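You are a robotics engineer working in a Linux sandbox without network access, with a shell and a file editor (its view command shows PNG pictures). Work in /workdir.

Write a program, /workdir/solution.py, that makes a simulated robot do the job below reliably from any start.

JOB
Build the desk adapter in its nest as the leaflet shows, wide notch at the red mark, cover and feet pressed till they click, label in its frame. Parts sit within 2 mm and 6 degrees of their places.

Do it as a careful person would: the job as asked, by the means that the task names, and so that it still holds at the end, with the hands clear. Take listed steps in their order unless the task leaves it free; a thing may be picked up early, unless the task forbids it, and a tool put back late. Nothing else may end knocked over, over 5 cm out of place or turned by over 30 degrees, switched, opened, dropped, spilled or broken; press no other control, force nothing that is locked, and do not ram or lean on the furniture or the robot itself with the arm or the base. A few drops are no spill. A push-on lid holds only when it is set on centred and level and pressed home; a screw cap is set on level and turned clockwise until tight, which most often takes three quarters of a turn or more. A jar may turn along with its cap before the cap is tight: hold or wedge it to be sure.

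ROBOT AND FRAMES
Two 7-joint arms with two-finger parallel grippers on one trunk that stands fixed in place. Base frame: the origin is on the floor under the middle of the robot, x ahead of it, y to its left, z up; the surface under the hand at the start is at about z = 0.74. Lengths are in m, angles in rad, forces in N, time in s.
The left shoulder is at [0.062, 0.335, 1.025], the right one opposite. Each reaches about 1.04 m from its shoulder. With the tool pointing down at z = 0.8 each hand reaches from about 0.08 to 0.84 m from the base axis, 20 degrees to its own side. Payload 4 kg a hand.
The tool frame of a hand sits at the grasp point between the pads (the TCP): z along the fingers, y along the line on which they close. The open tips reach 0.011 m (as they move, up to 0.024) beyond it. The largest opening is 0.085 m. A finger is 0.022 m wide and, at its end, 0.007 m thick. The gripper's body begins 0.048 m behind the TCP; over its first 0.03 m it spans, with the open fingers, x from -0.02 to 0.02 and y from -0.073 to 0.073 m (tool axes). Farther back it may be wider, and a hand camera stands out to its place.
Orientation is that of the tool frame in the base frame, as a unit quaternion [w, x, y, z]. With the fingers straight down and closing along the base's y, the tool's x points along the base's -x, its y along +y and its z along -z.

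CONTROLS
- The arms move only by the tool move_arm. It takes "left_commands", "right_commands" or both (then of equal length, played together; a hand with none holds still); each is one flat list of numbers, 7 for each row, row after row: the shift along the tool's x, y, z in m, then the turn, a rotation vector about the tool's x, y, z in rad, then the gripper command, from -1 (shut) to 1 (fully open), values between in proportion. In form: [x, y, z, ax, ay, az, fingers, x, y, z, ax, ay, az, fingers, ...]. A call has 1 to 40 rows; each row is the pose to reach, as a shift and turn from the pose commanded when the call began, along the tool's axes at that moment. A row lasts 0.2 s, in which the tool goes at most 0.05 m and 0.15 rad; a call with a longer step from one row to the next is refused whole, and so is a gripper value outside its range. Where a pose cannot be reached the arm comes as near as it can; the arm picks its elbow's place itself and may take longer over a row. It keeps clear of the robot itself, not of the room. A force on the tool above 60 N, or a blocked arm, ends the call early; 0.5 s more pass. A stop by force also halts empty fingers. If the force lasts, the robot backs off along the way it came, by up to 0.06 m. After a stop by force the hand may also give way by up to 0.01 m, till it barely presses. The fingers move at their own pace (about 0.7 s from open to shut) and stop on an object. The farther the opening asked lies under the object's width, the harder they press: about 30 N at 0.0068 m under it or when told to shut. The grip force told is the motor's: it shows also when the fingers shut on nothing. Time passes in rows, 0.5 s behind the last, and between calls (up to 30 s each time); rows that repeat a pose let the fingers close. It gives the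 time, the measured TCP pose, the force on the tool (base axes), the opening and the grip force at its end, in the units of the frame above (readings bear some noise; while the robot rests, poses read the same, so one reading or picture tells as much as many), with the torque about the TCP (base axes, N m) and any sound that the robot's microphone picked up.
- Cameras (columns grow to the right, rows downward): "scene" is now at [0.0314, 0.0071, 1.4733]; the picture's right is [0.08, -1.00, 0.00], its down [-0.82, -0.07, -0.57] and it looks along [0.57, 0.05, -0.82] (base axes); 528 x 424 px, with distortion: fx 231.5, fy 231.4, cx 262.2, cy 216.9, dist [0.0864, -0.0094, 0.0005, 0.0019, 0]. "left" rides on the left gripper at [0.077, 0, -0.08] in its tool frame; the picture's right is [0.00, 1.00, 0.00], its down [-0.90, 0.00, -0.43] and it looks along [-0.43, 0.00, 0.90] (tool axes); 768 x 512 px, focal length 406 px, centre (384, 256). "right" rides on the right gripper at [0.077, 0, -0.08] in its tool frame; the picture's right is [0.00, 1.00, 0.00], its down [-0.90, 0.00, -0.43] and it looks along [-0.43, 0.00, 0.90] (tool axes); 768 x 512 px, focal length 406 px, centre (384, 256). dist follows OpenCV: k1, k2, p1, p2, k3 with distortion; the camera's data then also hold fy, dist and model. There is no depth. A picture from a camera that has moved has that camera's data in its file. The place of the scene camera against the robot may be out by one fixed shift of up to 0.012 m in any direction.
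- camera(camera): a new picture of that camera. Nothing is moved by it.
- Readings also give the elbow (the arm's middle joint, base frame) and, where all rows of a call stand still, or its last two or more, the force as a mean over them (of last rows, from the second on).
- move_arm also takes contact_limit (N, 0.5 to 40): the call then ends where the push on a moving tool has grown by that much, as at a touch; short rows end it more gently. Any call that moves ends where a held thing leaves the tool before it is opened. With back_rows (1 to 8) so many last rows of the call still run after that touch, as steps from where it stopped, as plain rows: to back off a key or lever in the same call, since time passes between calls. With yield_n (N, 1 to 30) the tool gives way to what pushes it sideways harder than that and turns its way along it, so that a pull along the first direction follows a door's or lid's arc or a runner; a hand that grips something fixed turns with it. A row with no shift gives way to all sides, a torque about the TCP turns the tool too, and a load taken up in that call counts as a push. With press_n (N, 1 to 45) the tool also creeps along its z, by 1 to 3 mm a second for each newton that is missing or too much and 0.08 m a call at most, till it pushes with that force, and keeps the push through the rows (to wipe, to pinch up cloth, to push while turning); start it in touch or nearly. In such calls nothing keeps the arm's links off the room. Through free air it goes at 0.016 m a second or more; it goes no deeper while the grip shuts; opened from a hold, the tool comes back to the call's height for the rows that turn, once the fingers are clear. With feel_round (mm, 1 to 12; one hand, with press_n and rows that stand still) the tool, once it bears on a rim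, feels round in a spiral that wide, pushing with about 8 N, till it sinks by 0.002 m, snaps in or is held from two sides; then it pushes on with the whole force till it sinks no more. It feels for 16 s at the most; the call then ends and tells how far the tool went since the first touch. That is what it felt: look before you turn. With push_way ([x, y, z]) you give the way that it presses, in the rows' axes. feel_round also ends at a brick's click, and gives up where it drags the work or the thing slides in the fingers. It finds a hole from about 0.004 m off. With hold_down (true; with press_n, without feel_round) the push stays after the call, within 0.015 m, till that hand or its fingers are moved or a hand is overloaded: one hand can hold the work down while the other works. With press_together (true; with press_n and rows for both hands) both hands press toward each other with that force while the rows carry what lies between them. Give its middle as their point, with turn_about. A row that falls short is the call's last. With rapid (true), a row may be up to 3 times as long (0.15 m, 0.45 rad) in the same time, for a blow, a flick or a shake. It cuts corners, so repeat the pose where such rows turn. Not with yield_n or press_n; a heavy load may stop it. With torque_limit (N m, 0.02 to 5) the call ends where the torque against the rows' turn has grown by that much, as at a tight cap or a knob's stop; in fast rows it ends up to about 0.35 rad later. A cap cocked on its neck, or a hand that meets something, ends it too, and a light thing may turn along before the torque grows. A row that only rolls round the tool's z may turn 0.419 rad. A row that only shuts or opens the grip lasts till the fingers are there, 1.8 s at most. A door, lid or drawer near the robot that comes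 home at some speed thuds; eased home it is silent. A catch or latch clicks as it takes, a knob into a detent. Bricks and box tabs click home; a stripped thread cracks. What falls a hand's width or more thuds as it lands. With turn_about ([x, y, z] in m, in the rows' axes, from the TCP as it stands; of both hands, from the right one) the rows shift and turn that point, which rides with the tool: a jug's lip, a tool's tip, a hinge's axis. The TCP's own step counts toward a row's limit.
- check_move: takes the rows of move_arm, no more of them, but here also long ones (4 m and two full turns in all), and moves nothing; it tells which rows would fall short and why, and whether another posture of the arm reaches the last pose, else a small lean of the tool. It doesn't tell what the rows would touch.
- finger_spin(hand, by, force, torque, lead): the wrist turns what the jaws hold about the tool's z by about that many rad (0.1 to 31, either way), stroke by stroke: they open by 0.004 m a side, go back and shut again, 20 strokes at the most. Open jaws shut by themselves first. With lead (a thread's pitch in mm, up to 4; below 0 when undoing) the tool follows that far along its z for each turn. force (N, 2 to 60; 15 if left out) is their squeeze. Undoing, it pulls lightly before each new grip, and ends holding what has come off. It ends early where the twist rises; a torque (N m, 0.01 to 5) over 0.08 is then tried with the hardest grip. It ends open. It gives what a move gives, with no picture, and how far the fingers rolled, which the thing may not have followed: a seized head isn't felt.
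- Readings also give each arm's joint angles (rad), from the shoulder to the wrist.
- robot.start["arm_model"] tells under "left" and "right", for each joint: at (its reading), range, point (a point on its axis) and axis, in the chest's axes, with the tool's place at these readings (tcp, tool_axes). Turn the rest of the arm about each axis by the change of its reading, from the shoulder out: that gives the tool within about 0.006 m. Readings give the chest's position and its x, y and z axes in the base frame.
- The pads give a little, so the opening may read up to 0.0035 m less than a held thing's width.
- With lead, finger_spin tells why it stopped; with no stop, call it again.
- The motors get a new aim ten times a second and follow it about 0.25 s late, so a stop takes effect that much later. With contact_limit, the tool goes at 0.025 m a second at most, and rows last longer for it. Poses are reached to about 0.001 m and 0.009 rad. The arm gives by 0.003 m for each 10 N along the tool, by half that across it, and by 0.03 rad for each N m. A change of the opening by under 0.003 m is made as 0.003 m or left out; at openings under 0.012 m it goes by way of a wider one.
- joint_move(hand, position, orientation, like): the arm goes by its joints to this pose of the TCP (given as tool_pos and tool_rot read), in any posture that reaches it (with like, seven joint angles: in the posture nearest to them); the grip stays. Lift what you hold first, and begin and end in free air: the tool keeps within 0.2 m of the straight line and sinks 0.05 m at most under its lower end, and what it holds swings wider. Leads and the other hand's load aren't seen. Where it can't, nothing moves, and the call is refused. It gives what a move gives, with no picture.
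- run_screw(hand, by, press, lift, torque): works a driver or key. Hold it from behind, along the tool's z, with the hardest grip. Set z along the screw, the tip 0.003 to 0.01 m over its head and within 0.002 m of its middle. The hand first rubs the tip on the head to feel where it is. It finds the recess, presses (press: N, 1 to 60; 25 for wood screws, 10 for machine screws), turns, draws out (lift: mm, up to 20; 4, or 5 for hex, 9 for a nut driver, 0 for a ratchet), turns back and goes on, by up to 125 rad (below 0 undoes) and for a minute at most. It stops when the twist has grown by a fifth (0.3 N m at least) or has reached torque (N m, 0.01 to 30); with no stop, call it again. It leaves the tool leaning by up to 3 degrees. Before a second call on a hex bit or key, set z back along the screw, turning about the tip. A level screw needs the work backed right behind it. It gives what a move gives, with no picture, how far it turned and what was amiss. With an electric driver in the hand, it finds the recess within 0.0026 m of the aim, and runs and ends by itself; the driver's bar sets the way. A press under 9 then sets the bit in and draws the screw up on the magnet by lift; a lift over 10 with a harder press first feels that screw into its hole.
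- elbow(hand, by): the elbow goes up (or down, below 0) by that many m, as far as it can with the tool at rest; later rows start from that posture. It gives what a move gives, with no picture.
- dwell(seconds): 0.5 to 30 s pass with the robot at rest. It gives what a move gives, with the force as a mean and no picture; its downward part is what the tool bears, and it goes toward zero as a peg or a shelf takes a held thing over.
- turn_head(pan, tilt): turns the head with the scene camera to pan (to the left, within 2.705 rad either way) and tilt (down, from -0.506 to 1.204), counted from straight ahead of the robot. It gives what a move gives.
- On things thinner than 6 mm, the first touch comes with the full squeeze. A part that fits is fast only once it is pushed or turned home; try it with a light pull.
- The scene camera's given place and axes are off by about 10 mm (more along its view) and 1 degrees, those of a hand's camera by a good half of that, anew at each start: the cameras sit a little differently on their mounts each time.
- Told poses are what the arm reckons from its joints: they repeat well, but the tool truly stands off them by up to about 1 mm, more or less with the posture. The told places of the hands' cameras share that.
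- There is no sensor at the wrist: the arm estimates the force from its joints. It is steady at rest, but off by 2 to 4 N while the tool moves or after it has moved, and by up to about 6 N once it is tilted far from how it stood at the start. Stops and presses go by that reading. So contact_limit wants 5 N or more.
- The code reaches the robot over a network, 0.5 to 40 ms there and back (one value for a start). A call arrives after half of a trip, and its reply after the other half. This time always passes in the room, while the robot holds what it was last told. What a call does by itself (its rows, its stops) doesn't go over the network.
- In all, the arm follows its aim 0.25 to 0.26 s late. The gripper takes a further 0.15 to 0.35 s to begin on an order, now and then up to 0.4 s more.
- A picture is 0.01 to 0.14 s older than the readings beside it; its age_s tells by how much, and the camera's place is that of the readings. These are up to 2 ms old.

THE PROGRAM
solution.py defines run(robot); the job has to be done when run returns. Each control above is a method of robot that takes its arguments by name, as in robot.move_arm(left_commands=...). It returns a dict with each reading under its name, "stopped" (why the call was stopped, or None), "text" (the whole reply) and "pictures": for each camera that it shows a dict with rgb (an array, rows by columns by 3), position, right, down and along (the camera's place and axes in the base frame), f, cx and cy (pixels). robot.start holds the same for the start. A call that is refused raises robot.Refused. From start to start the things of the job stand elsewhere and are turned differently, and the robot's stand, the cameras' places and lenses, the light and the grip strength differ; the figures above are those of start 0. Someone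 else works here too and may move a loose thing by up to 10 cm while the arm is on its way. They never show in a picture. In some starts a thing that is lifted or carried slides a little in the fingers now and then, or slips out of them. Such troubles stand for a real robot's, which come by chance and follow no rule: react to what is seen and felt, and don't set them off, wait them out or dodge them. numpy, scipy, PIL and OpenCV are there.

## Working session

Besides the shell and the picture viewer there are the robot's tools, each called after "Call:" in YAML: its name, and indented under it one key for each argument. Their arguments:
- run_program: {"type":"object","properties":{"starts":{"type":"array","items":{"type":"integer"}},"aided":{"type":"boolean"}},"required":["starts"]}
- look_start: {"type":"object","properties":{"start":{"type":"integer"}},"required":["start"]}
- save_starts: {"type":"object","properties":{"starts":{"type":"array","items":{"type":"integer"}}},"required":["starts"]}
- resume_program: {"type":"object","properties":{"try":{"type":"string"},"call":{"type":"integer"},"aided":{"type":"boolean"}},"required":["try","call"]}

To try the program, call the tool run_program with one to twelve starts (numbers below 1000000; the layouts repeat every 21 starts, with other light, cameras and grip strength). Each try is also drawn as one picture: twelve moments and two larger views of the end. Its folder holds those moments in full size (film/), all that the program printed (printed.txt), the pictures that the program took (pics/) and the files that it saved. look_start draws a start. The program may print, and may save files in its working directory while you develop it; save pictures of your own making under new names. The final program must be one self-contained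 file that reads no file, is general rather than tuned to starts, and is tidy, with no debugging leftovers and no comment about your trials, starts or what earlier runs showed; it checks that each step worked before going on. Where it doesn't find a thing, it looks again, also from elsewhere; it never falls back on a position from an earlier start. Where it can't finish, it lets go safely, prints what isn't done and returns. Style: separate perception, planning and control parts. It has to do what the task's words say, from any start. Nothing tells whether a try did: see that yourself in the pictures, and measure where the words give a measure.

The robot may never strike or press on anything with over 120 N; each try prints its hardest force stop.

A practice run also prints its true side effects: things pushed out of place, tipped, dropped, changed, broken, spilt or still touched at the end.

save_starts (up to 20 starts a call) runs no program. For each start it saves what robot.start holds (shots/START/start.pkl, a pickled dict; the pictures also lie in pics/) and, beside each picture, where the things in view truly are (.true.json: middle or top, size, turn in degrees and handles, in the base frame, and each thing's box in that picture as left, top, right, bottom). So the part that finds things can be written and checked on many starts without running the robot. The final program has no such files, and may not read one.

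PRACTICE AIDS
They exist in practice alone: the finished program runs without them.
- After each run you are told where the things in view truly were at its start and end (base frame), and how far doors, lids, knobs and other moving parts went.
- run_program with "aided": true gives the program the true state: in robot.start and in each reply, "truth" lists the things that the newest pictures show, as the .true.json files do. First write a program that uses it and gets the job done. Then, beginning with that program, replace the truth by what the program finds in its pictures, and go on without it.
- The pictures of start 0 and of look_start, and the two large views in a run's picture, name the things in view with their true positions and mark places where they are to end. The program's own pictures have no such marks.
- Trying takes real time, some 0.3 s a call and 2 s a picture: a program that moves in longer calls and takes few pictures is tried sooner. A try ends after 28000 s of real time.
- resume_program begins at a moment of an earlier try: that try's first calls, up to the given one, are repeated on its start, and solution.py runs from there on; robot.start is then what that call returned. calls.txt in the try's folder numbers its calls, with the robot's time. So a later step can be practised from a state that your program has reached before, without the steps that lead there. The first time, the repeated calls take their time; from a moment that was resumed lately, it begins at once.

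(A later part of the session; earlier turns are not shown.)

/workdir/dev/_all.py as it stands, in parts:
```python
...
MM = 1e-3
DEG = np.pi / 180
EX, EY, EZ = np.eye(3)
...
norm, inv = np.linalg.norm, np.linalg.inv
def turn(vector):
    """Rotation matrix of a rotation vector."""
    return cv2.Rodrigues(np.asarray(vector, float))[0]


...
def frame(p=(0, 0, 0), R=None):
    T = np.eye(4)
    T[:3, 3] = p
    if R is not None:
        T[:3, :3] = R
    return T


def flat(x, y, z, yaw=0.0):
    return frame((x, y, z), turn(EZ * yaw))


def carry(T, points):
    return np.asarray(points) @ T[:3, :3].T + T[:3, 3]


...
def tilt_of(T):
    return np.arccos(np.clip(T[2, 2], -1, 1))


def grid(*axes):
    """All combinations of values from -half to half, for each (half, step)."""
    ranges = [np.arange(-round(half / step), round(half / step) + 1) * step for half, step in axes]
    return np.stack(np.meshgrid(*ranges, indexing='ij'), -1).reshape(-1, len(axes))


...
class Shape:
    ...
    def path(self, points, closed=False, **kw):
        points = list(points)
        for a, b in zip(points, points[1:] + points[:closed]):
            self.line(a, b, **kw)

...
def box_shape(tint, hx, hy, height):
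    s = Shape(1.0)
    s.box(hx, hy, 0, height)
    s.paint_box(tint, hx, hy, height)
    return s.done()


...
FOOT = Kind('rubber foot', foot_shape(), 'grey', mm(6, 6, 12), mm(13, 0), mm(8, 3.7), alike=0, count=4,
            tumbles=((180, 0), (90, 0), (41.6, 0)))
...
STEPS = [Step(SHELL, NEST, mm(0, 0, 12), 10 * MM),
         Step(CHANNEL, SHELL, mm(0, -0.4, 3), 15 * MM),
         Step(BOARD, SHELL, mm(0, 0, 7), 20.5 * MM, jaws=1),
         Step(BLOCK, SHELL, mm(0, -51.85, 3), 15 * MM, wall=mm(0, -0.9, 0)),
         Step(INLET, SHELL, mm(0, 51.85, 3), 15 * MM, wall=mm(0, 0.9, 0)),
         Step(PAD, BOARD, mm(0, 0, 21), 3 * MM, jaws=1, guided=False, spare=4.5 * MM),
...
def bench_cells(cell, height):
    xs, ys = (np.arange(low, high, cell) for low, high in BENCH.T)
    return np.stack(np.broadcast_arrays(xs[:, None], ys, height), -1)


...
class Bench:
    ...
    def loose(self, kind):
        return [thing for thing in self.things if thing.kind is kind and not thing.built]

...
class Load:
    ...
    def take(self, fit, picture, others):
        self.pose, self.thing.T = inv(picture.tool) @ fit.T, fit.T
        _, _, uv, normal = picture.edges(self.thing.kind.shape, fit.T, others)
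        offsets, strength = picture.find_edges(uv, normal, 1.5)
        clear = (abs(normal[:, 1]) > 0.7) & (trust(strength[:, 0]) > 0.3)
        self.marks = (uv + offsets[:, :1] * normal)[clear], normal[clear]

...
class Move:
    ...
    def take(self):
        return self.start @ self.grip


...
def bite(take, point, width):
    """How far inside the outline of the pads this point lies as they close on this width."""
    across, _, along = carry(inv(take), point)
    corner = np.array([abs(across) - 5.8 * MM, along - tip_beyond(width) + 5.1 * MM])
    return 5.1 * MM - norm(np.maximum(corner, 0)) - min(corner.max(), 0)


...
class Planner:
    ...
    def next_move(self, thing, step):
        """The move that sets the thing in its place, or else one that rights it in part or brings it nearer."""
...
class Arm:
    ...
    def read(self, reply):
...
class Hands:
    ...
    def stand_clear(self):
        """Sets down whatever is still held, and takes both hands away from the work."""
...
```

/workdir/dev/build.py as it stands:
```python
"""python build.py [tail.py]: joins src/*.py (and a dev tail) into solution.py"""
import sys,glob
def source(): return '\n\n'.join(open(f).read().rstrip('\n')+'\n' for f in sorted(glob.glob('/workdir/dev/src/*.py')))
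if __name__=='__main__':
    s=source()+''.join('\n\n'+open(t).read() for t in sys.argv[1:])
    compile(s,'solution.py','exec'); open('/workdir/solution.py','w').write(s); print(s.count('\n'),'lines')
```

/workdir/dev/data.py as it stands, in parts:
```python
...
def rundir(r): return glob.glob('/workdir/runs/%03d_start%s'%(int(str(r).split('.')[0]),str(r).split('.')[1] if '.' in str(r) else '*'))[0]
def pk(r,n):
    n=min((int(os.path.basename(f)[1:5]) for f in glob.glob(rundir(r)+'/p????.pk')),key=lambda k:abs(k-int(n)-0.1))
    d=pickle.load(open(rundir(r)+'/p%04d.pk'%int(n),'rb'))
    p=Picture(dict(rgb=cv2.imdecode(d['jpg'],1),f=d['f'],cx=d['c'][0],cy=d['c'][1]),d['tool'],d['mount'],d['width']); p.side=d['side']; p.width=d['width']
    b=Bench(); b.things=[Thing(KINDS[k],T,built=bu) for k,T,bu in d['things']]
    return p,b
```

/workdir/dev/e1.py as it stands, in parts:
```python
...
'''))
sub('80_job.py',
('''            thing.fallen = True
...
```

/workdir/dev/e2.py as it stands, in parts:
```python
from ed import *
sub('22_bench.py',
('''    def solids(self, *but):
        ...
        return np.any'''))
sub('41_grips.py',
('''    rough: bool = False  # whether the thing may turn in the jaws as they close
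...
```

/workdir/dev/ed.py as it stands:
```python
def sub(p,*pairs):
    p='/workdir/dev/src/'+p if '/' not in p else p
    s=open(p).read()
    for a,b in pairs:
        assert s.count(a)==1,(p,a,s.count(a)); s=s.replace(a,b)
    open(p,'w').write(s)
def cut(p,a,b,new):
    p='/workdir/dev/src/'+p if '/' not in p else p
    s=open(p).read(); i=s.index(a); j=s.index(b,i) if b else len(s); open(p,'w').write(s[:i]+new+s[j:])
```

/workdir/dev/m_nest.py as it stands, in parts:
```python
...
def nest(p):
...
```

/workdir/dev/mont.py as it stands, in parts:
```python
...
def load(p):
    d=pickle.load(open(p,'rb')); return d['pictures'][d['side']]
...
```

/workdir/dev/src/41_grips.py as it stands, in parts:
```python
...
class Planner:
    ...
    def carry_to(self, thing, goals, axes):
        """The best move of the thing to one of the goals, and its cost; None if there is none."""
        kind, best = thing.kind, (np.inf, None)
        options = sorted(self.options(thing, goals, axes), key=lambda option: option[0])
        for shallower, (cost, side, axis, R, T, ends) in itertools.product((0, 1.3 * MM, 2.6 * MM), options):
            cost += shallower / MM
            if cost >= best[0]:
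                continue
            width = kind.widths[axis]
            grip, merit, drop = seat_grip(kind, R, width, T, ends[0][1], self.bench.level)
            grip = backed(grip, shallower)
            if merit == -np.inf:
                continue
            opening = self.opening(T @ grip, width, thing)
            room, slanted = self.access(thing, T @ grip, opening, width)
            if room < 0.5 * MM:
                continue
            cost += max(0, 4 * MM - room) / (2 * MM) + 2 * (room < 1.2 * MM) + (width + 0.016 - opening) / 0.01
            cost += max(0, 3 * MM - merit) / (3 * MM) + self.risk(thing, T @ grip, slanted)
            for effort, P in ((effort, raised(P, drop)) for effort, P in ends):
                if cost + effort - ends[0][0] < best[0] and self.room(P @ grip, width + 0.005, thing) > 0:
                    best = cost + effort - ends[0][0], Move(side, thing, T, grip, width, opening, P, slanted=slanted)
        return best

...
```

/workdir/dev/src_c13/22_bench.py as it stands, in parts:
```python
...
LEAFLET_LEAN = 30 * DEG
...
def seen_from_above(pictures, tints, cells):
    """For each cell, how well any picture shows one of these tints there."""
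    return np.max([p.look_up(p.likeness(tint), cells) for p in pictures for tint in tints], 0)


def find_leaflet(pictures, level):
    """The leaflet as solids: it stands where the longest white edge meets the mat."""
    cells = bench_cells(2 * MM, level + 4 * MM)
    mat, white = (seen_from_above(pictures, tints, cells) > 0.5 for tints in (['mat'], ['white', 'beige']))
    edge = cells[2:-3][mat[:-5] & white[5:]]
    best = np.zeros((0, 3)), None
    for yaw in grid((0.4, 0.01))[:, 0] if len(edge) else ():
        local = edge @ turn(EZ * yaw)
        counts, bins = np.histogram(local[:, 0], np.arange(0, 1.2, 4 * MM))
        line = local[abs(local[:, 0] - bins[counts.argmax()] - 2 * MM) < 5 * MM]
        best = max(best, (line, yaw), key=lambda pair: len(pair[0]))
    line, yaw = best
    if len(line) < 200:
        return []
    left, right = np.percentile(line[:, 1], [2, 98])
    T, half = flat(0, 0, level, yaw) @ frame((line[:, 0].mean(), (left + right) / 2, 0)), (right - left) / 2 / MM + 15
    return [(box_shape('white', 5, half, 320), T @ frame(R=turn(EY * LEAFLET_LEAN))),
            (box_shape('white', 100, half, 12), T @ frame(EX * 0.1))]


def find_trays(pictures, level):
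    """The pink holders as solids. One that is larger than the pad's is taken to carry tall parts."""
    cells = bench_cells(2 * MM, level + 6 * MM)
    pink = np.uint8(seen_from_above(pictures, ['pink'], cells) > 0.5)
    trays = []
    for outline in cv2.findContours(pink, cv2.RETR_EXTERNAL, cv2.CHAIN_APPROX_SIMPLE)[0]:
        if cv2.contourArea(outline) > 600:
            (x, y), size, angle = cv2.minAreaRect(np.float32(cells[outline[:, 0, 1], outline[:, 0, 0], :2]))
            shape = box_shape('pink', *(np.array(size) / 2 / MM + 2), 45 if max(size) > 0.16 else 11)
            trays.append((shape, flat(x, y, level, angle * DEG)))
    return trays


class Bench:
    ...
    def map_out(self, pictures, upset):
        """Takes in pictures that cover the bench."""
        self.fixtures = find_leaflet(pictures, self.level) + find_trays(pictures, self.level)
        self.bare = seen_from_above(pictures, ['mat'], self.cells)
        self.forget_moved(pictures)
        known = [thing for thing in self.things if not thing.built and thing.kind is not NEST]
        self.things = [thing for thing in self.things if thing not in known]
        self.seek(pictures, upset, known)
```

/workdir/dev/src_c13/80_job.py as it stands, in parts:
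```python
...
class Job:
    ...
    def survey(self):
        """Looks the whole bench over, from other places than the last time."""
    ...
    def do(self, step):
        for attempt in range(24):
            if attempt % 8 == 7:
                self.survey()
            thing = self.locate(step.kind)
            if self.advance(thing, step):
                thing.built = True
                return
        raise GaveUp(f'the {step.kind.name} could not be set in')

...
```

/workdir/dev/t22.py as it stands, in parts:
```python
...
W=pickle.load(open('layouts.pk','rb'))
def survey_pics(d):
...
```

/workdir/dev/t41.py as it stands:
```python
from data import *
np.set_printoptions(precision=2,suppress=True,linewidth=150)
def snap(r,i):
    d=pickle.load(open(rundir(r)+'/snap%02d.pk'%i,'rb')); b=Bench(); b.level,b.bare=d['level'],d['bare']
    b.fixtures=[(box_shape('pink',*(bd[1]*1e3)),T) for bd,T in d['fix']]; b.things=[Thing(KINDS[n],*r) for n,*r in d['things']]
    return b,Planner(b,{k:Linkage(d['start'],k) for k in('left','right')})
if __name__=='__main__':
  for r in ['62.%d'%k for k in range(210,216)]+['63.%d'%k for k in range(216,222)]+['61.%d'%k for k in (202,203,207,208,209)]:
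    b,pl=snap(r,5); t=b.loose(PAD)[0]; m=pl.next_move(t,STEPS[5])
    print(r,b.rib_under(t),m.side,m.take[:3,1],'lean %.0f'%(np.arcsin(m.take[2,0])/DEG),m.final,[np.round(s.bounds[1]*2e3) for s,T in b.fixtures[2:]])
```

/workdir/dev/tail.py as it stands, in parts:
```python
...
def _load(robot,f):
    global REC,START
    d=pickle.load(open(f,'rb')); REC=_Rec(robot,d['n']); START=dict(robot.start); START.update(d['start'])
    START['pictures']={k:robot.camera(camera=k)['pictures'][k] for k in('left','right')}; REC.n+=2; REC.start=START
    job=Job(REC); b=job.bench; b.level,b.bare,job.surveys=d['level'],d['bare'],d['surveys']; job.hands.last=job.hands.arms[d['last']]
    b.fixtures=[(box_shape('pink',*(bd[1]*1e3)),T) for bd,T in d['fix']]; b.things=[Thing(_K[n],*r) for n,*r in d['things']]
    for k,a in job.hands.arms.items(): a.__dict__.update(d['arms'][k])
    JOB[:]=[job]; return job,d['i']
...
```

```bash
cd /workdir/dev; cat > t50.py <<'EOF'
from t41 import *
import time,re
def show(tag,pl,t,m):
    if not m: print(tag,None); return
    core=carry(m.start,EZ*t.kind.hold[0])
    print(tag,'t%.0f'%(tilt_of(t.T)/DEG),m.side,'final' if m.final else 'ROUGH' if m.rough else 'relay','lean %.0f/%.0f'%(np.arcsin(m.take[2,0])/DEG,np.arcsin((m.goal@m.grip)[2,0])/DEG),'bite %.1f'%(bite(m.take,core,m.width)*1e3),'open %.0f'%((m.opening-m.width)*1e3))
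if __name__=='__main__':
  for r,i,ns in (('65.230',8,(278,)),('65.230',10,(334,370,388,407)),('65.230',11,(439,453,475)),('65.228',11,(254,266,293,310,324,443,462)),('65.228',8,(183,)),('65.228',9,(212,))):
    b,pl=snap(r,i); L=open(rundir(r)+'/log.txt').read().split('\n')
    for n in ns:
        l=next(l for l in L if l.split()[:1]==[str(n)] and 'close True' in l); xyz=np.array(re.search(r'\[(.*?)\]',l).group(1).split(),float)/1e3
        p,bb=pk(r,n+3); fs=bb.loose(FOOT); b.things=[t for t in b.things if t.built or t.kind is not FOOT]+fs
        t=min(fs,key=lambda t:norm(t.T[:3,3]-xyz)); t.fallen=True
        t0=time.time(); m=pl.next_move(t,STEPS[i]); show('%s %d %.0fs'%(r,n,time.time()-t0),pl,t,m)
EOF
python t50.py
```

```text
65.230 278 22s t90 left ROUGH lean 22/22 bite -0.8 open 7
65.230 334 10s t180 left relay lean 50/-40 bite -1.0 open 16
65.230 370 7s t90 right final lean 30/-60 bite -3.6 open 16
65.230 388 6s t90 left relay lean 20/-28 bite 2.5 open 16
65.230 407 0s t42 left final lean 22/-20 bite 1.0 open 16
65.230 439 7s t90 left final lean 30/-60 bite -3.6 open 6
65.230 453 11s t90 left ROUGH lean 0/0 bite 3.3 open 7
65.230 475 11s t90 left ROUGH lean 0/0 bite 4.8 open 7
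65.228 254 1s t0 left final lean 22/22 bite 0.8 open 16
65.228 266 12s t42 left ROUGH lean -0/-0 bite 3.9 open 7
65.228 293 5s t42 left relay lean -42/42 bite -1.6 open 6
65.228 310 13s t90 left ROUGH lean -0/-0 bite 4.0 open 7
65.228 324 8s t0 left final lean 30/30 bite -2.9 open 16
65.228 443 6s t90 right relay lean 20/-28 bite 2.5 open 16
65.228 462 0s t42 left final lean 22/-20 bite 1.0 open 16
65.228 183 0s t0 left final lean -8/-8 bite 2.2 open 16
65.228 212 0s t0 left final lean 8/8 bite 2.3 open 16
```

```bash
cd /workdir/dev; python - <<'EOF'
from ed import *
sub('41_grips.py',
('''            if merit == -np.inf:
                continue
''','''            if merit == -np.inf or kind.alike == 0 and bite(grip, EZ * kind.hold[0], width) < -1.3 * MM:
                continue
'''))
cut('22_bench.py','def find_leaflet','def find_trays','''def find_leaflets(pictures, level):
    """The leaflets as solids: they stand in a row along the longest white edge that meets the mat."""
    cells = bench_cells(2 * MM, level + 4 * MM)
    mat, white = (seen_from_above(pictures, tints, cells) > 0.5 for tints in (['mat'], ['white', 'beige']))
    edge = cells[2:-3][mat[:-5] & white[5:]]
    best = np.zeros((0, 3)), None
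    for yaw in grid((0.4, 0.01))[:, 0] if len(edge) else ():
        local = edge @ turn(EZ * yaw)
        counts, bins = np.histogram(local[:, 0], np.arange(0, 1.2, 4 * MM))
        line = local[abs(local[:, 0] - bins[counts.argmax()] - 2 * MM) < 5 * MM]
        best = max(best, (line, yaw), key=lambda pair: len(pair[0]))
    line, yaw = best
    if len(line) < 200:
        return []
    row, ys = flat(0, 0, level, yaw) @ frame(EX * line[:, 0].mean()), np.arange(*np.percentile(line[:, 1], [2, 98]), 2 * MM)
    ys = ys[seen_from_above(pictures, ['mat'], carry(row, 14 * MM * EX + np.outer(ys, EY)[None]))[0] < 0.5]
    solids = []
    for span in np.split(ys, np.flatnonzero(np.diff(ys) > 0.025) + 1):
        if len(span) > 15:
            T, half = row @ frame(EY * (span[0] + span[-1]) / 2), np.ptp(span) / 2 / MM + 15
            solids += [(box_shape('white', 5, half, 320), T @ frame(R=turn(EY * LEAFLET_LEAN))),
                       (box_shape('white', 100, half, 12), T @ frame(EX * 0.1))]
    return solids


''')
sub('22_bench.py',('find_leaflet(pictures, self.level)','find_leaflets(pictures, self.level)'))
EOF
grep -n "def look_up" -A14 src/20_vision.py; grep -n "def bench_cells" -A8 src/*.py; cat t22.py; cat lib.py
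```

```text
59:    def look_up(self, image, points):
60-        """The image's values at a table of points in the room; those of a mask run from 0 to 1."""
61-        values = cv2.remap(image, self.project(points).astype(np.float32), None, cv2.INTER_LINEAR)
62-        return values / np.float32(255) if image.dtype == np.uint8 else values
63-
64-    def edges(self, shape, T, others=()):
65-        """Indices, points, pixels and image normals of the shape's edges in sight."""
66-        local, free = shape.seen_from(carry(inv(T), self.eye))
67-        index = np.flatnonzero(free)
68-        if shape is not self.fingers:
69-            others = [(self.fingers, self.tool, 0.6 * MM), *others]
70-        index = index[self.in_sight(carry(T, local[index]), others)]
71-        points = carry(T, local[index])
72-        uv = self.project(points)
73-        along = self.project(points + shape.tangent[index] @ T[:3, :3].T * 1e-4) - uv
src/21_find.py:53:def bench_cells(cell, height):
src/21_find.py-54-    xs, ys = (np.arange(low, high, cell) for low, high in BENCH.T)
src/21_find.py-55-    return np.stack(np.broadcast_arrays(xs[:, None], ys, height), -1)
src/21_find.py-56-
src/21_find.py-57-
src/21_find.py-58-def patches(picture, tint, half, height, most):
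src/21_find.py-59-    """Middles of the patches of this tint that have about this size, if they lie at this height."""
src/21_find.py-60-    cell = min(half) / 2.5
src/21_find.py-61-    cells = bench_cells(cell, height)
"""first surveys of saved runs against the layouts"""
from t17 import *
import glob
W=pickle.load(open('layouts.pk','rb'))
def survey_pics(d):
    fs=[d+'/p0000left.pk',d+'/p0000right.pk']+sorted(glob.glob(d+'/p00??.pk'))[:5]; by={}
    for f in fs:
        x=pickle.load(open(f,'rb'))
        p=Picture(dict(rgb=cv2.imdecode(x['jpg'],1),f=x['f'],cx=x['c'][0],cy=x['c'][1]),x['tool'],MOUNT,x['width']); p.n=os.path.basename(f)[1:-3]; by.setdefault(x['side'],[]).append(p)
    for own in by.values():
        m=stepped(MOUNT,np.median([step_between(MOUNT,m) for m in map(camera_mount,own) if m is not None],0))
        for p in own: p.pose=p.tool@m
    return by['left']+by['right']
def one(d):
    P=survey_pics(d); b=Bench(); t0=time.time(); b.map_out(P,()); n=int(d.split('start')[1])%21; bad=[]
    for t in b.things:
        c=[T for nm,T in W[n] if nm==t.kind.name and norm((T-t.T)[:2,3])<0.014]
        if not c: bad.append('FP '+th(t))
        elif t.kind not in(COVER,FOOT) and min(twist_between(t.kind,T,t.T) for T in c)>0.3: bad.append('YAW '+th(t))
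    return '%s t%.0f min%.2f %s %s'%(os.path.basename(d),time.time()-t0,min(t.score for t in b.things),['MISS '+k.name for ks in BIG_THINGS_FIRST for k in ks if b.missing(k)] or '',bad or '')
if __name__=='__main__':
    from multiprocessing import Pool
    ds=[d for a in sys.argv[1:] for d in sorted(glob.glob('/workdir/runs/%s'%(a if '_' in a else a+'_start*'))) if os.path.exists(d+'/p0000left.pk') and os.path.exists(d+'/snap00.pk')]
    cv2.setNumThreads(1)
    with Pool(2) as p:
        for r in p.imap(one,ds): print(r,flush=True)
"""dev: all of src in this namespace"""
import sys,pickle,glob,json,os,time
sys.path.insert(0,'/workdir/dev')
import build as _b
exec(compile(_b.source(),'/workdir/dev/_all.py','exec')); open('/workdir/dev/_all.py','w').write(_b.source())
from mont import mont
np.set_printoptions(precision=3,suppress=True,linewidth=170)
def toolpose(c):
    u,_,vt=np.linalg.svd(np.stack([c['right'],c['down'],c['along']],1)); return frame(c['position'],u@vt)@inv(MOUNT)
def overlay(p,items,s=3,gamma=0.7,pad=15,others=(),box=None):
    E=[p.edges(sh,T,others) for sh,T in items]; U=np.concatenate([e[2] for e in E])
    if box: lo,hi=np.array(box[:2]),np.array(box[2:])
    else: lo=np.maximum(U.min(0)-pad,0).astype(int); hi=np.minimum(U.max(0)+pad,p.size).astype(int)
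    im=cv2.resize((255*(p.rgb[lo[1]:hi[1],lo[0]:hi[0]]/255.)**gamma).astype('u1'),None,fx=s,fy=s,interpolation=cv2.INTER_CUBIC)
    for e,col in zip(E,itertools.cycle([(255,0,0),(0,255,255),(255,0,255),(255,255,0)])):
        for u in e[2]: cv2.circle(im,tuple((((u-lo+0.5)*s-0.5)*16).astype(int).tolist()),12,col,-1,cv2.LINE_AA,4)
    return im
```

```bash
cd /workdir/dev; python - <<'EOF'
import json,glob
for n in (0,2):
    for c in ('scene',):
        for t in json.load(open(f'/workdir/shots/{n}/pics/000_{c}.true.json'))['things']:
            if 'leaf' in t['name'] or 'board' in t['name'] or 'sheet' in t['name']: print(n,{k:t[k] for k in t if k not in('box',)})
EOF
cat > t51.py <<'EOF'
from t22 import *
src=open('/workdir/dev/src_c13/22_bench.py').read(); exec(src[src.index('def find_leaflet'):src.index('def find_trays')])
def f(s): return ' '.join('x%.0f y%.0f..%.0f'%(T[0,3]*1e3,(T[1,3]-sh.bounds[1,1])*1e3,(T[1,3]+sh.bounds[1,1])*1e3) for sh,T in s[::2])
def one(d):
    P=survey_pics(d); n=int(d.split('start')[1])%21; nest=[T for nm,T in W[n] if nm=='nest'][0]
    return '%2d nest %4.0f %4.0f | old %s | new %s'%(n,*(nest[:2,3]*1e3),f(find_leaflet(P,0.74)),f(find_leaflets(P,0.74)))
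if __name__=='__main__':
    from multiprocessing import Pool
    ds=sorted(glob.glob('/workdir/runs/06[0-5]_start*'),key=lambda d:int(d.split('start')[1])%21); cv2.setNumThreads(1)
    with Pool(2) as p:
        for r in p.imap(one,ds): print(r,flush=True)
EOF
python t51.py
```

```text
0 {'name': 'finished circuit board', 'centre': [0.403, -0.001, 0.75], 'size': [0.047, 0.084, 0.021], 'yaw': 62.0, 'tilt': 0, 'foot_top_z': [0.74, 0.761]}
2 {'name': 'finished circuit board', 'centre': [0.676, -0.043, 0.75], 'size': [0.047, 0.084, 0.021], 'yaw': 109.0, 'tilt': 0, 'foot_top_z': [0.74, 0.761]}
 0 nest  610   84 | old x788 y-25..417 | new x788 y-25..417
 0 nest  610   84 | old x786 y-30..415 | new x786 y-28..414
 1 nest  660  -15 | old x842 y-113..607 | new x842 y-113..315 x842 y453..605
 1 nest  660  -15 | old x842 y-112..605 | new x842 y-112..316 x842 y452..604
 2 nest  609   84 | old x792 y-105..595 | new x791 y-105..339
 2 nest  609   84 | old x793 y-107..601 | new x791 y-107..339
 3 nest  662   86 | old x849 y-87..348 | new x849 y-87..347
 3 nest  662   86 | old x847 y-87..347 | new x847 y-87..347
 4 nest  610   85 | old x792 y-138..605 | new x793 y-138..310
 4 nest  610   85 | old x788 y-133..601 | new x789 y-133..309
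 5 nest  609  136 | old x791 y-91..354 | new x791 y-91..353
 6 nest  611  -15 | old x796 y-229..603 | new x798 y-229..213 x793 y451..571
 7 nest  609  186 | old x798 y-25..417 | new x798 y-25..417
 8 nest  609  134 | old x794 y-47..393 | new x794 y-47..393
 8 nest  609  134 | old x796 y-51..395 | new x796 y-51..395
 9 nest  610   86 | old x800 y-133..601 | new x801 y-133..313
 9 nest  610   86 | old x803 y-131..313 | new x803 y-131..313
10 nest  611  -15 | old x788 y-292..599 | new x791 y-291..153 x785 y450..598
11 nest  610  135 | old x793 y-69..373 | new x793 y-69..373
11 nest  610  135 | old x793 y-69..373 | new x793 y-69..371
11 nest  610  135 | old x793 y-69..373 | new x793 y-69..373
12 nest  611  135 | old x794 y-57..387 | new x794 y-55..387
12 nest  611  135 | old x795 y-55..389 | new x795 y-55..389
13 nest  661   35 | old x836 y-179..605 | new x834 y-179..259 x840 y503..605
13 nest  661   35 | old x836 y-184..606 | new x834 y-184..258 x839 y500..604
14 nest  611  135 | old x787 y-35..405 | new x787 y-35..405
14 nest  611  135 | old x789 y-43..402 | new x789 y-41..401
15 nest  611   87 | old x787 y-111..603 | new x784 y-111..331
16 nest  661   35 | old x838 y-245..192 | new x838 y-245..191
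17 nest  661   34 | old x837 y-161..605 | new x835 y-161..279 x840 y501..605
18 nest  661   85 | old x839 y-123..603 | new x840 y-123..325
18 nest  661   85 | old x838 y-119..605 | new x838 y-119..325
19 nest  660   36 | old x834 y-191..245 | new x834 y-191..245
19 nest  660   36 | old x834 y-191..245 | new x834 y-191..245
20 nest  609  -13 | old x794 y-239..599 | new x794 y-239..205 x794 y451..571
20 nest  609  -13 | old x794 y-241..599 | new x794 y-241..205 x794 y451..571
```

```bash
cd /workdir/dev; python - <<'EOF'
from ed import *
sub('22_bench.py',("seen_from_above(pictures, ['mat'], carry(row,","seen_from_above(pictures, ['mat', 'yellow'], carry(row,"),("if len(span) > 15:","if len(span) > 3:"))
EOF
python t51.py | cut -d'|' -f1,3; grep -n "^BENCH" src/*.py
```

```text
 0 nest  610   84 | new x788 y-25..417
 0 nest  610   84 | new x786 y-28..414
 1 nest  660  -15 | new x842 y-113..315 x842 y317..365 x842 y453..605
 1 nest  660  -15 | new x842 y-112..316 x842 y318..360 x842 y452..604
 2 nest  609   84 | new x791 y-105..339 x796 y551..593
 2 nest  609   84 | new x791 y-107..339 x796 y553..601
 3 nest  662   86 | new x849 y-87..347
 3 nest  662   86 | new x847 y-87..347
 4 nest  610   85 | new x793 y-138..310 x788 y550..604
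 4 nest  610   85 | new x789 y-133..309 x784 y551..601
 5 nest  609  136 | new x791 y-91..353
 6 nest  611  -15 | new x798 y-229..213 x793 y451..571
 7 nest  609  186 | new x798 y-25..417
 8 nest  609  134 | new x794 y-47..393
 8 nest  609  134 | new x796 y-51..395
 9 nest  610   86 | new x801 y-133..313 x796 y553..601
 9 nest  610   86 | new x803 y-131..313
10 nest  611  -15 | new x791 y-291..153 x785 y450..598
11 nest  610  135 | new x793 y-69..373
11 nest  610  135 | new x793 y-69..371
11 nest  610  135 | new x793 y-69..373
12 nest  611  135 | new x794 y-55..387
12 nest  611  135 | new x795 y-55..389
13 nest  661   35 | new x834 y-179..259 x838 y369..411 x840 y503..605
13 nest  661   35 | new x834 y-184..258 x838 y368..414 x839 y500..604
14 nest  611  135 | new x787 y-35..405
14 nest  611  135 | new x789 y-41..401
15 nest  611   87 | new x784 y-111..331 x794 y551..603
16 nest  661   35 | new x838 y-245..191
17 nest  661   34 | new x835 y-161..279 x840 y501..605
18 nest  661   85 | new x840 y-123..325 x836 y551..603
18 nest  661   85 | new x838 y-119..325 x838 y423..461 x838 y551..605
19 nest  660   36 | new x834 y-191..245
19 nest  660   36 | new x834 y-191..245
20 nest  609  -13 | new x794 y-239..205 x794 y451..571
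20 nest  609  -13 | new x794 y-241..205 x794 y451..571
src/21_find.py:1:BENCH = np.array([(0.22, -0.56), (0.92, 0.60)])  # the stretch that is searched
```

```bash
cd /workdir/dev; python - <<'EOF'
from ed import *
sub('80_job.py',("for attempt in range(24):","for attempt in range(32):"))
EOF
cat > m2.py <<'EOF'
def run(robot):
    import sys
    out=sys.stdout; sys.stdout=open('log.txt','w',buffering=1)
    c=[(abs(float(l.split()[1])-robot.start['clock']),os.path.dirname(f),int(l.split()[4])) for f in glob.glob('/workdir/runs/065_start2*/log.txt') for l in open(f) if '=== STEP' in l and os.path.dirname(f)[-3:] in ('228','230','233') and int(l.split()[4])==11]
    _,d,i=min(c); job,i=_load(robot,d+'/snap%02d.pk'%i)
    try:
        job.survey()
        for step in STEPS[i:]: job.do(step)
    except Exception: traceback.print_exc(file=sys.stdout)
    job.hands.stand_clear(); sys.stdout=out
    print(d); print(''.join(l[:140] for l in open('log.txt') if any(k in l for k in(' plan ',' pick ','SLIP','set_in','Trace','Error','GaveUp'))))
EOF
python build.py tail.py hooks.py m2.py
```

```text
2668 lines
```

Call:
resume_program:
  try: "065_start228"
  call: 252

```text
start 228: the program ran to its end; ended at 531 s after 83 calls; force stops 0; side effects: none; picture: runs/066_start228/film.png
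truly, at the start (base frame, m): lower shell middle [0.706, -0.058, 0.749], turned -36.0 degrees; shield channel middle [0.525, -0.211, 0.752], turned -153.0 degrees; finished circuit board middle [0.682, -0.21, 0.75], turned -100.0 degrees; grey inlet middle [0.48, 0.045, 0.752], turned -28.0 degrees; orange output block middle [0.691, -0.281, 0.752], turned 115.0 degrees; blue thermal pad middle [0.742, 0.193, 0.759], turned -94.0 degrees; copper shield can middle [0.79, 0.103, 0.752], turned -175.0 degrees; rating label middle [0.501, 0.372, 0.816], turned -92.0 degrees; desk adapter cover middle [0.538, 0.226, 0.75], turned -122.0 degrees; rubber foot middle [0.494, 0.143, 0.746], turned -61.0 degrees; rubber foot middle [0.783, 0.346, 0.746], turned -63.0 degrees; rubber foot middle [0.673, 0.152, 0.746], turned -137.0 degrees; rubber foot middle [0.688, 0.355, 0.746], turned -77.0 degrees; label feeder middle [0.556, 0.37, 0.777], turned -92.0 degrees; mains inlet middle [0.582, 0.508, 0.758], turned -90.0 degrees; brown capacitor middle [0.646, 0.521, 0.764], turned -90.0 degrees
truly, at the end (base frame, m): lower shell middle [0.66, 0.085, 0.761], turned -90.0 degrees; rating label middle [0.501, 0.372, 0.816], turned -92.0 degrees; desk adapter cover middle [0.66, 0.085, 0.78], turned -90.0 degrees; rubber foot middle [0.709, 0.066, 0.793], turned 73.0 degrees; rubber foot middle [0.709, 0.104, 0.793], turned -150.0 degrees; rubber foot middle [0.611, 0.066, 0.793], turned 34.0 degrees; rubber foot middle [0.611, 0.104, 0.793], turned -169.0 degrees; label feeder middle [0.556, 0.37, 0.777], turned -92.0 degrees; mains inlet middle [0.582, 0.508, 0.758], turned -90.0 degrees; blue film capacitor middle [0.582, 0.598, 0.757], turned -90.0 degrees; brown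 capacitor middle [0.646, 0.521, 0.764], turned -90.0 degrees; pink parts holder middle [0.65, 0.553, 0.745], turned -90.0 degrees; yellow transformer middle [0.712, 0.515, 0.762], turned -90.0 degrees; heat sink middle [0.712, 0.595, 0.762], turned -90.0 degrees
/workdir/runs/065_start228
 270   415 plan ('left', 'final', 'lean 22/22 roll -0 head -135 open 16')
 277   428 pick True w 12.5 foot [671.51 151.62 756.42] y-176 t0 s0.92 m0.12
 278   431 SLIP foot [609.9   65.16 804.89] y135 t0 s0.92 m0.12
 287   451 plan ('left', 'relay', 'lean 20/-28 roll -0 head 0 open 16')
 295   474 pick True w 12.5 foot [603.19 -80.39 760.9 ] y-69 t90 s0.88 m0.09
 306   490 plan ('left', 'final', 'lean 22/-20 roll -0 head 45 open 16')
 313   501 pick True w 12.5 foot [464.58  -0.66 756.57] y-90 t42 s0.80 m0.07
 325   515 set_in True click False
```

```bash
cd /workdir/dev; sed -n 1,60p src/60_arm.py; for n in 264 310 324; do sed -n "${n}p" ../runs/065_start228/calls.txt; done;  sed -n "439p" ../runs/065_start230/calls.txt; sed -n "264p" ../runs/065_start233/calls.txt
```

```text
# ========================================================================================= Control

STIFFNESS = 2.3 / MM  # N for each m that a tool which bears on something is told to go deeper


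class Slipped(Exception):
    """The held thing has left the fingers."""

    def __init__(self, arm, thing):
        super().__init__(f'the {thing.kind.name} slipped out of the fingers')
        self.arm, self.thing = arm, thing


class Arm:
    """One arm: the pose last commanded (`aim`), its readings, what it holds (`load`), and its moves."""

    def __init__(self, robot, side):
        self.robot, self.side = robot, side
        self.linkage = Linkage(robot.start, side)
        self.offset, self.opening, self.mount = np.zeros(3), WIDEST, MOUNT
        self.load, self.clicked, self.way_out = None, False, EZ
        self.read(robot.start)
        told = carry(inv(self.pose @ MOUNT), np.array(robot.start['pictures'][side]['position']))
        self.told_mount = MOUNT @ frame(EZ * told[2])  # the told place varies along the line of sight
        self.first_picture = self.picture(robot.start)
        self.aim = self.pose

    def calibrate(self, pictures):
        """Finds the camera's true place on the hand from the fingers in these pictures, and corrects them."""
        steps = [step_between(MOUNT, mount) for mount in map(camera_mount, pictures) if mount is not None]
        if steps:
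            self.mount = stepped(MOUNT, np.median(steps, 0))
        for picture in pictures:
            picture.pose = picture.tool @ self.mount
        return bool(steps)

    def read(self, reply):
        w, x, y, z = reply[self.side + '_tool_rot']
        point = np.array(reply[self.side + '_tool_pos']) + self.offset
        self.stands_at(frame(point, Rotation.from_quat([x, y, z, w]).as_matrix()))
        self.width, self.force = reply[self.side + '_width'], np.array(reply[self.side + '_wrist_force'])
        self.joints, self.elbow = reply[self.side + '_joint angles'], np.array(reply[self.side + '_elbow'])
        self.roll = (self.joints[4] + self.joints[6]) * self.linkage.sense
        self.stopped = reply['stopped']
        self.clicked |= bool(re.search('heard:.*(snap|click)', reply['text']))

    def picture(self, reply=None):
        """A picture from this hand. The camera's data also tell the tool's pose more finely than the readings."""
        data = (reply or self.robot.camera(camera=self.side))['pictures'][self.side]
        u, _, vt = np.linalg.svd(np.stack([data['right'], data['down'], data['along']], 1))
        tool = frame(data['position'], u @ vt) @ inv(self.told_mount)
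        self.offset = self.offset + tool[:3, 3] - self.pose[:3, 3]
        self.stands_at(tool)
        return Picture(data, tool, self.mount, self.width)

    def stands_at(self, pose):
        self.pose = pose
        if self.load:
            self.load.thing.T = pose @ self.load.pose

264 392.4 s camera
310 496.1 s camera
324 536.8 s camera
439 724.0 s camera
264 405.2 s camera
```

```bash
cd /workdir/dev; cat > m2.py <<'EOF'
def run(robot):
    import sys
    out=sys.stdout; sys.stdout=open('log.txt','w',buffering=1)
    d='/workdir/runs/065_start%d'%min(((392.4,228),(496.1,228),(724,230),(405.2,233)),key=lambda c:abs(c[0]-robot.start['clock']))[1]
    job,i=_load(robot,d+'/snap11.pk')
    for a in job.hands.arms.values(): a.aim=a.pose
    try:
        job.surveys=2; job.survey()
        for step in STEPS[i:]: job.do(step)
    except Exception: traceback.print_exc(file=sys.stdout)
    job.hands.stand_clear(); sys.stdout=out
    print(d); print(''.join(l[:140] for l in open('log.txt') if any(k in l for k in(' plan ',' pick ','SLIP','set_in','Trace','Error','GaveUp'))))
EOF
python build.py tail.py hooks.py m2.py
```

```text
2669 lines
```

Call:
resume_program:
  try: "065_start228"
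  call: 263

```text
start 228: the program ran to its end; ended at 647 s after 125 calls; force stops 0; side effects: none; picture: runs/067_start228/film.png
truly, at the start (base frame, m): lower shell middle [0.706, -0.058, 0.749], turned -36.0 degrees; shield channel middle [0.525, -0.211, 0.752], turned -153.0 degrees; finished circuit board middle [0.682, -0.21, 0.75], turned -100.0 degrees; grey inlet middle [0.48, 0.045, 0.752], turned -28.0 degrees; orange output block middle [0.691, -0.281, 0.752], turned 115.0 degrees; blue thermal pad middle [0.742, 0.193, 0.759], turned -94.0 degrees; copper shield can middle [0.79, 0.103, 0.752], turned -175.0 degrees; rating label middle [0.501, 0.372, 0.816], turned -92.0 degrees; desk adapter cover middle [0.538, 0.226, 0.75], turned -122.0 degrees; rubber foot middle [0.494, 0.143, 0.746], turned -61.0 degrees; rubber foot middle [0.783, 0.346, 0.746], turned -63.0 degrees; rubber foot middle [0.673, 0.152, 0.746], turned -137.0 degrees; rubber foot middle [0.688, 0.355, 0.746], turned -77.0 degrees; label feeder middle [0.556, 0.37, 0.777], turned -92.0 degrees; mains inlet middle [0.582, 0.508, 0.758], turned -90.0 degrees; brown capacitor middle [0.646, 0.521, 0.764], turned -90.0 degrees
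truly, at the end (base frame, m): lower shell middle [0.661, 0.085, 0.761], turned -90.0 degrees; rating label middle [0.501, 0.372, 0.816], turned -92.0 degrees; desk adapter cover middle [0.661, 0.085, 0.78], turned -90.0 degrees; rubber foot middle [0.71, 0.066, 0.793], turned 73.0 degrees; rubber foot middle [0.612, 0.065, 0.793], turned 81.0 degrees; rubber foot middle [0.611, 0.103, 0.793], turned -168.0 degrees; label feeder middle [0.556, 0.37, 0.777], turned -92.0 degrees; mains inlet middle [0.582, 0.508, 0.758], turned -90.0 degrees; blue film capacitor middle [0.582, 0.598, 0.757], turned -90.0 degrees; brown capacitor middle [0.646, 0.521, 0.764], turned -90.0 degrees; pink parts holder middle [0.65, 0.553, 0.745], turned -90.0 degrees; yellow transformer middle [0.712, 0.515, 0.762], turned -90.0 degrees; heat sink middle [0.712, 0.595, 0.762], turned -90.0 degrees
/workdir/runs/065_start228
 271   442 plan ('left', 'ROUGH', 'lean 0/0 roll 0 head 90 open 7')
 279   469 pick True w 13.6 foot [666.1  149.92 755.74] y109 t42 s0.80 m1.00
 291   489 plan ('left', 'final', 'lean 22/-20 roll -0 head 45 open 16')
 298   500 pick True w 12.5 foot [455.35  -1.34 755.77] y105 t42 s0.82 m0.10
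 299   505 SLIP foot [571.1   46.27 798.04] y-96 t15 s0.82 m0.10
 309   525 plan ('left', 'ROUGH', 'lean -0/-0 roll 0 head 0 open 7')
 318   556 pick True w 13.6 foot [554.71  51.98 761.57] y125 t90 s0.74 m0.07
 332   578 plan ('left', 'relay', 'lean 20/-28 roll -0 head 0 open 16')
 340   597 pick True w 12.5 foot [455.69  -3.94 761.81] y126 t90 s0.76 m0.04
 350   614 plan ('left', 'final', 'lean 22/-20 roll -0 head 45 open 16')
 357   624 pick True w 12.5 foot [463.95  -0.13 756.09] y-89 t42 s0.80 m0.08
 374   642 set_in True click True
```

Call:
resume_program:
  try: "065_start230"
  call: 438

```text
start 230: the program ran to its end; ended at 884 s after 79 calls; force stops 0; side effects: none; picture: runs/068_start230/film.png
truly, at the start (base frame, m): lower shell middle [0.457, -0.08, 0.749], turned 179.0 degrees; shield channel middle [0.712, -0.194, 0.752], turned -24.0 degrees; finished circuit board middle [0.587, -0.129, 0.75], turned -119.0 degrees; grey inlet middle [0.488, -0.215, 0.752], turned -31.0 degrees; orange output block middle [0.514, -0.275, 0.752], turned -75.0 degrees; blue thermal pad middle [0.715, 0.095, 0.759], turned -90.0 degrees; copper shield can middle [0.45, -0.33, 0.752], turned 86.0 degrees; rating label middle [0.519, 0.273, 0.816], turned -83.0 degrees; desk adapter cover middle [0.433, 0.126, 0.75], turned -61.0 degrees; rubber foot middle [0.551, 0.182, 0.746], turned 8.0 degrees; rubber foot middle [0.589, 0.065, 0.746], turned -39.0 degrees; rubber foot middle [0.6, 0.111, 0.746], turned 174.0 degrees; label feeder middle [0.573, 0.279, 0.777], turned -83.0 degrees; small parts holder middle [0.715, 0.14, 0.749], turned -90.0 degrees; mains inlet middle [0.532, 0.408, 0.758], turned -90.0 degrees; leaflet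 middle [0.894, -0.02, 0.873], turned -91.0 degrees
truly, at the end (base frame, m): lower shell middle [0.611, -0.016, 0.761], turned -90.0 degrees; rating label middle [0.519, 0.273, 0.816], turned -83.0 degrees; desk adapter cover middle [0.611, -0.016, 0.78], turned -90.0 degrees; rubber foot middle [0.66, -0.034, 0.793], turned 68.0 degrees; rubber foot middle [0.562, 0.003, 0.793], turned -169.0 degrees; rubber foot middle [0.562, -0.035, 0.793], turned -146.0 degrees; green capacitor middle [0.532, 0.453, 0.76], turned -90.0 degrees; mains inlet middle [0.532, 0.408, 0.758], turned -90.0 degrees; blue film capacitor middle [0.532, 0.498, 0.757], turned -90.0 degrees; brown capacitor middle [0.596, 0.421, 0.764], turned -90.0 degrees; green capacitor middle [0.596, 0.501, 0.76], turned -90.0 degrees; pink parts holder middle [0.6, 0.453, 0.745], turned -90.0 degrees; label feeder middle [0.573, 0.279, 0.777], turned -83.0 degrees; yellow transformer middle [0.662, 0.415, 0.762], turned -90.0 degrees; heat sink middle [0.662, 0.495, 0.762], turned -90.0 degrees
/workdir/runs/065_start230
 454   770 plan ('left', 'ROUGH', 'lean 0/0 roll 0 head -0 open 7')
 461   794 pick True w 13.6 foot [678.43 124.28 761.64] y-120 t90 s0.74 m0.09
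 473   812 plan ('right', 'relay', 'lean 20/-28 roll -0 head 45 open 16')
 481   834 pick True w 12.4 foot [466.87   1.95 762.14] y-126 t90 s0.73 m0.10
 492   850 plan ('left', 'final', 'lean 22/-20 roll -0 head 45 open 16')
 500   865 pick True w 12.4 foot [464.43   1.49 756.54] y-44 t41 s0.86 m1.00
 511   878 set_in True click True
```

Call:
resume_program:
  try: "065_start233"
  call: 263

```text
start 233: the program ran to its end; ended at 519 s after 61 calls; force stops 0; side effects: none; picture: runs/069_start233/film.png
truly, at the start (base frame, m): lower shell middle [0.435, 0.061, 0.749], turned 86.0 degrees; shield channel middle [0.526, -0.073, 0.752], turned -93.0 degrees; finished circuit board middle [0.676, -0.043, 0.75], turned 109.0 degrees; grey inlet middle [0.583, -0.135, 0.752], turned 10.0 degrees; orange output block middle [0.586, -0.184, 0.752], turned 134.0 degrees; blue thermal pad middle [0.713, 0.241, 0.759], turned -88.0 degrees; copper shield can middle [0.509, -0.166, 0.752], turned 159.0 degrees; rating label middle [0.536, 0.383, 0.816], turned -95.0 degrees; desk adapter cover middle [0.444, 0.174, 0.75], turned -44.0 degrees; rubber foot middle [0.746, 0.115, 0.746], turned 175.0 degrees; rubber foot middle [0.497, 0.303, 0.746], turned -40.0 degrees; rubber foot middle [0.535, 0.282, 0.746], turned -155.0 degrees; label feeder middle [0.591, 0.379, 0.777], turned -95.0 degrees; small parts holder middle [0.711, 0.286, 0.749], turned -88.0 degrees; mains inlet middle [0.532, 0.508, 0.758], turned -90.0 degrees; brown capacitor middle [0.596, 0.521, 0.764], turned -90.0 degrees
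truly, at the end (base frame, m): lower shell middle [0.611, 0.085, 0.761], turned -90.0 degrees; rating label middle [0.536, 0.383, 0.816], turned -95.0 degrees; desk adapter cover middle [0.611, 0.085, 0.78], turned -90.0 degrees; rubber foot middle [0.562, 0.104, 0.793], turned 40.0 degrees; rubber foot middle [0.561, 0.066, 0.793], turned 55.0 degrees; rubber foot middle [0.659, 0.066, 0.793], turned 95.0 degrees; mains inlet middle [0.532, 0.508, 0.758], turned -90.0 degrees; green capacitor middle [0.532, 0.553, 0.76], turned -90.0 degrees; label feeder middle [0.591, 0.379, 0.777], turned -95.0 degrees; brown capacitor middle [0.596, 0.521, 0.764], turned -90.0 degrees; pink parts holder middle [0.6, 0.553, 0.745], turned -90.0 degrees; yellow transformer middle [0.662, 0.515, 0.762], turned -90.0 degrees; heat sink middle [0.662, 0.595, 0.762], turned -90.0 degrees; small parts holder middle [0.711, 0.286, 0.749], turned -88.0 degrees
/workdir/runs/065_start233
 280   454 plan ('left', 'relay', 'lean 20/-28 roll -0 head 90 open 16')
 288   473 pick True w 12.5 foot [810.72 472.1  760.9 ] y-49 t90 s0.82 m0.11
 300   490 plan ('left', 'final', 'lean 22/-20 roll -0 head 45 open 16')
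 307   500 pick True w 12.5 foot [459.76   4.23 757.51] y-3 t42 s0.82 m0.14
 318   514 set_in True click True
```

```bash
cd /workdir/dev; cp -r src src_c14; python build.py; cd ..; python -m py_compile solution.py && python -m pyflakes solution.py 2>/dev/null; head -45 solution.py; grep -n "open(\|pickle\|print(\|truth\|_log\|import " solution.py; awk 'length>135' solution.py | wc -l; wc -l solution.py; diff <(cat dev/src_c13/*) <(cat dev/src/*)
```

```text
2568 lines
"""Builds the desk adapter in its nest.

Geometry and Models hold the arithmetic and the shapes of the things. Perception finds the things
in the pictures of the hand cameras, Planning chooses hands, grips and ways, Control moves the arms,
and Job goes through the leaflet, checking each step before the next.

Poses are 4x4 matrices in the base frame. Each part's own origin is the middle of its underside,
and its own y points to the red mark once it is in its place.
"""
import itertools
import re
from contextlib import suppress
from dataclasses import dataclass, replace
from functools import cached_property, lru_cache

import cv2
import numpy as np
from scipy.spatial.transform import Rotation

# ======================================================================================== Geometry

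MM = 1e-3
DEG = np.pi / 180
EX, EY, EZ = np.eye(3)
QUADRANTS = ((1, 1), (-1, 1), (-1, -1), (1, -1))
norm, inv = np.linalg.norm, np.linalg.inv


def turn(vector):
    """Rotation matrix of a rotation vector."""
    return cv2.Rodrigues(np.asarray(vector, float))[0]


def turn_of(R):
    return Rotation.from_matrix(R).as_rotvec()


def swing(a, b):
    """The shortest turn from the direction a to the direction b, as a rotation vector."""
    axis = np.cross(a, b)
    return unit(axis) * np.arctan2(norm(axis), a @ b)


def frame(p=(0, 0, 0), R=None):
    T = np.eye(4)
10:import itertools
11:import re
12:from contextlib import suppress
13:from dataclasses import dataclass, replace
14:from functools import cached_property, lru_cache
16:import cv2
17:import numpy as np
18:from scipy.spatial.transform import Rotation
2567:        print(f'Stopped: {reason}. Not done: {", ".join(step.kind.name for step in job.to_do)}.')
0
2568 solution.py
960,961c960,961
< def find_leaflet(pictures, level):
<     """The leaflet as solids: it stands where the longest white edge meets the mat."""
---
> def find_leaflets(pictures, level):
>     """The leaflets as solids: they stand in a row along the longest white edge that meets the mat."""
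974,977c974,982
<     left, right = np.percentile(line[:, 1], [2, 98])
<     T, half = flat(0, 0, level, yaw) @ frame((line[:, 0].mean(), (left + right) / 2, 0)), (right - left) / 2 / MM + 15
<     return [(box_shape('white', 5, half, 320), T @ frame(R=turn(EY * LEAFLET_LEAN))),
<             (box_shape('white', 100, half, 12), T @ frame(EX * 0.1))]
---
>     row, ys = flat(0, 0, level, yaw) @ frame(EX * line[:, 0].mean()), np.arange(*np.percentile(line[:, 1], [2, 98]), 2 * MM)
>     ys = ys[seen_from_above(pictures, ['mat', 'yellow'], carry(row, 14 * MM * EX + np.outer(ys, EY)[None]))[0] < 0.5]
>     solids = []
>     for span in np.split(ys, np.flatnonzero(np.diff(ys) > 0.025) + 1):
>         if len(span) > 3:
>             T, half = row @ frame(EY * (span[0] + span[-1]) / 2), np.ptp(span) / 2 / MM + 15
>             solids += [(box_shape('white', 5, half, 320), T @ frame(R=turn(EY * LEAFLET_LEAN))),
>                        (box_shape('white', 100, half, 12), T @ frame(EX * 0.1))]
>     return solids
1132c1137
<         self.fixtures = find_leaflet(pictures, self.level) + find_trays(pictures, self.level)
---
>         self.fixtures = find_leaflets(pictures, self.level) + find_trays(pictures, self.level)
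1504a1510,1516
> def bite(take, point, width):
>     """How far inside the outline of the pads this point lies as they close on this width."""
>     across, _, along = carry(inv(take), point)
>     corner = np.array([abs(across) - 5.8 * MM, along - tip_beyond(width) + 5.1 * MM])
>     return 5.1 * MM - norm(np.maximum(corner, 0)) - min(corner.max(), 0)
> 
> 
1592c1604
<             if merit == -np.inf:
---
>             if merit == -np.inf or kind.alike == 0 and bite(grip, EZ * kind.hold[0], width) < -1.3 * MM:
1607a1620
>         core = np.r_[thing.middle[:2], max(thing.middle[2], thing.top - 6.5 * MM)]
1618,1620c1631,1634
<                 for aside, higher in itertools.product(np.array([0, 0.2, -0.2, 0.4, -0.4]) * min(width, 0.025), heights):
<                     shift = turn(EZ * heading) @ [aside, 0, higher]
<                     yield cost + (abs(aside) + higher) / (4 * MM), side, frame(shift) @ take, width
---
>                 for aside, higher in itertools.product(mm(0, 3, -3, 5.5, -5.5, 7, -7, 8.5, -8.5), heights):
>                     shifted = frame(turn(EZ * heading) @ [aside, 0, higher]) @ take
>                     loose = max(0, 4 * MM - bite(shifted, core, width))
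>                     yield cost + (abs(aside) / 2 + higher + 4 * loose) / (4 * MM), side, shifted, width
2467c2481
<         for attempt in range(24):
---
>         for attempt in range(32):
```

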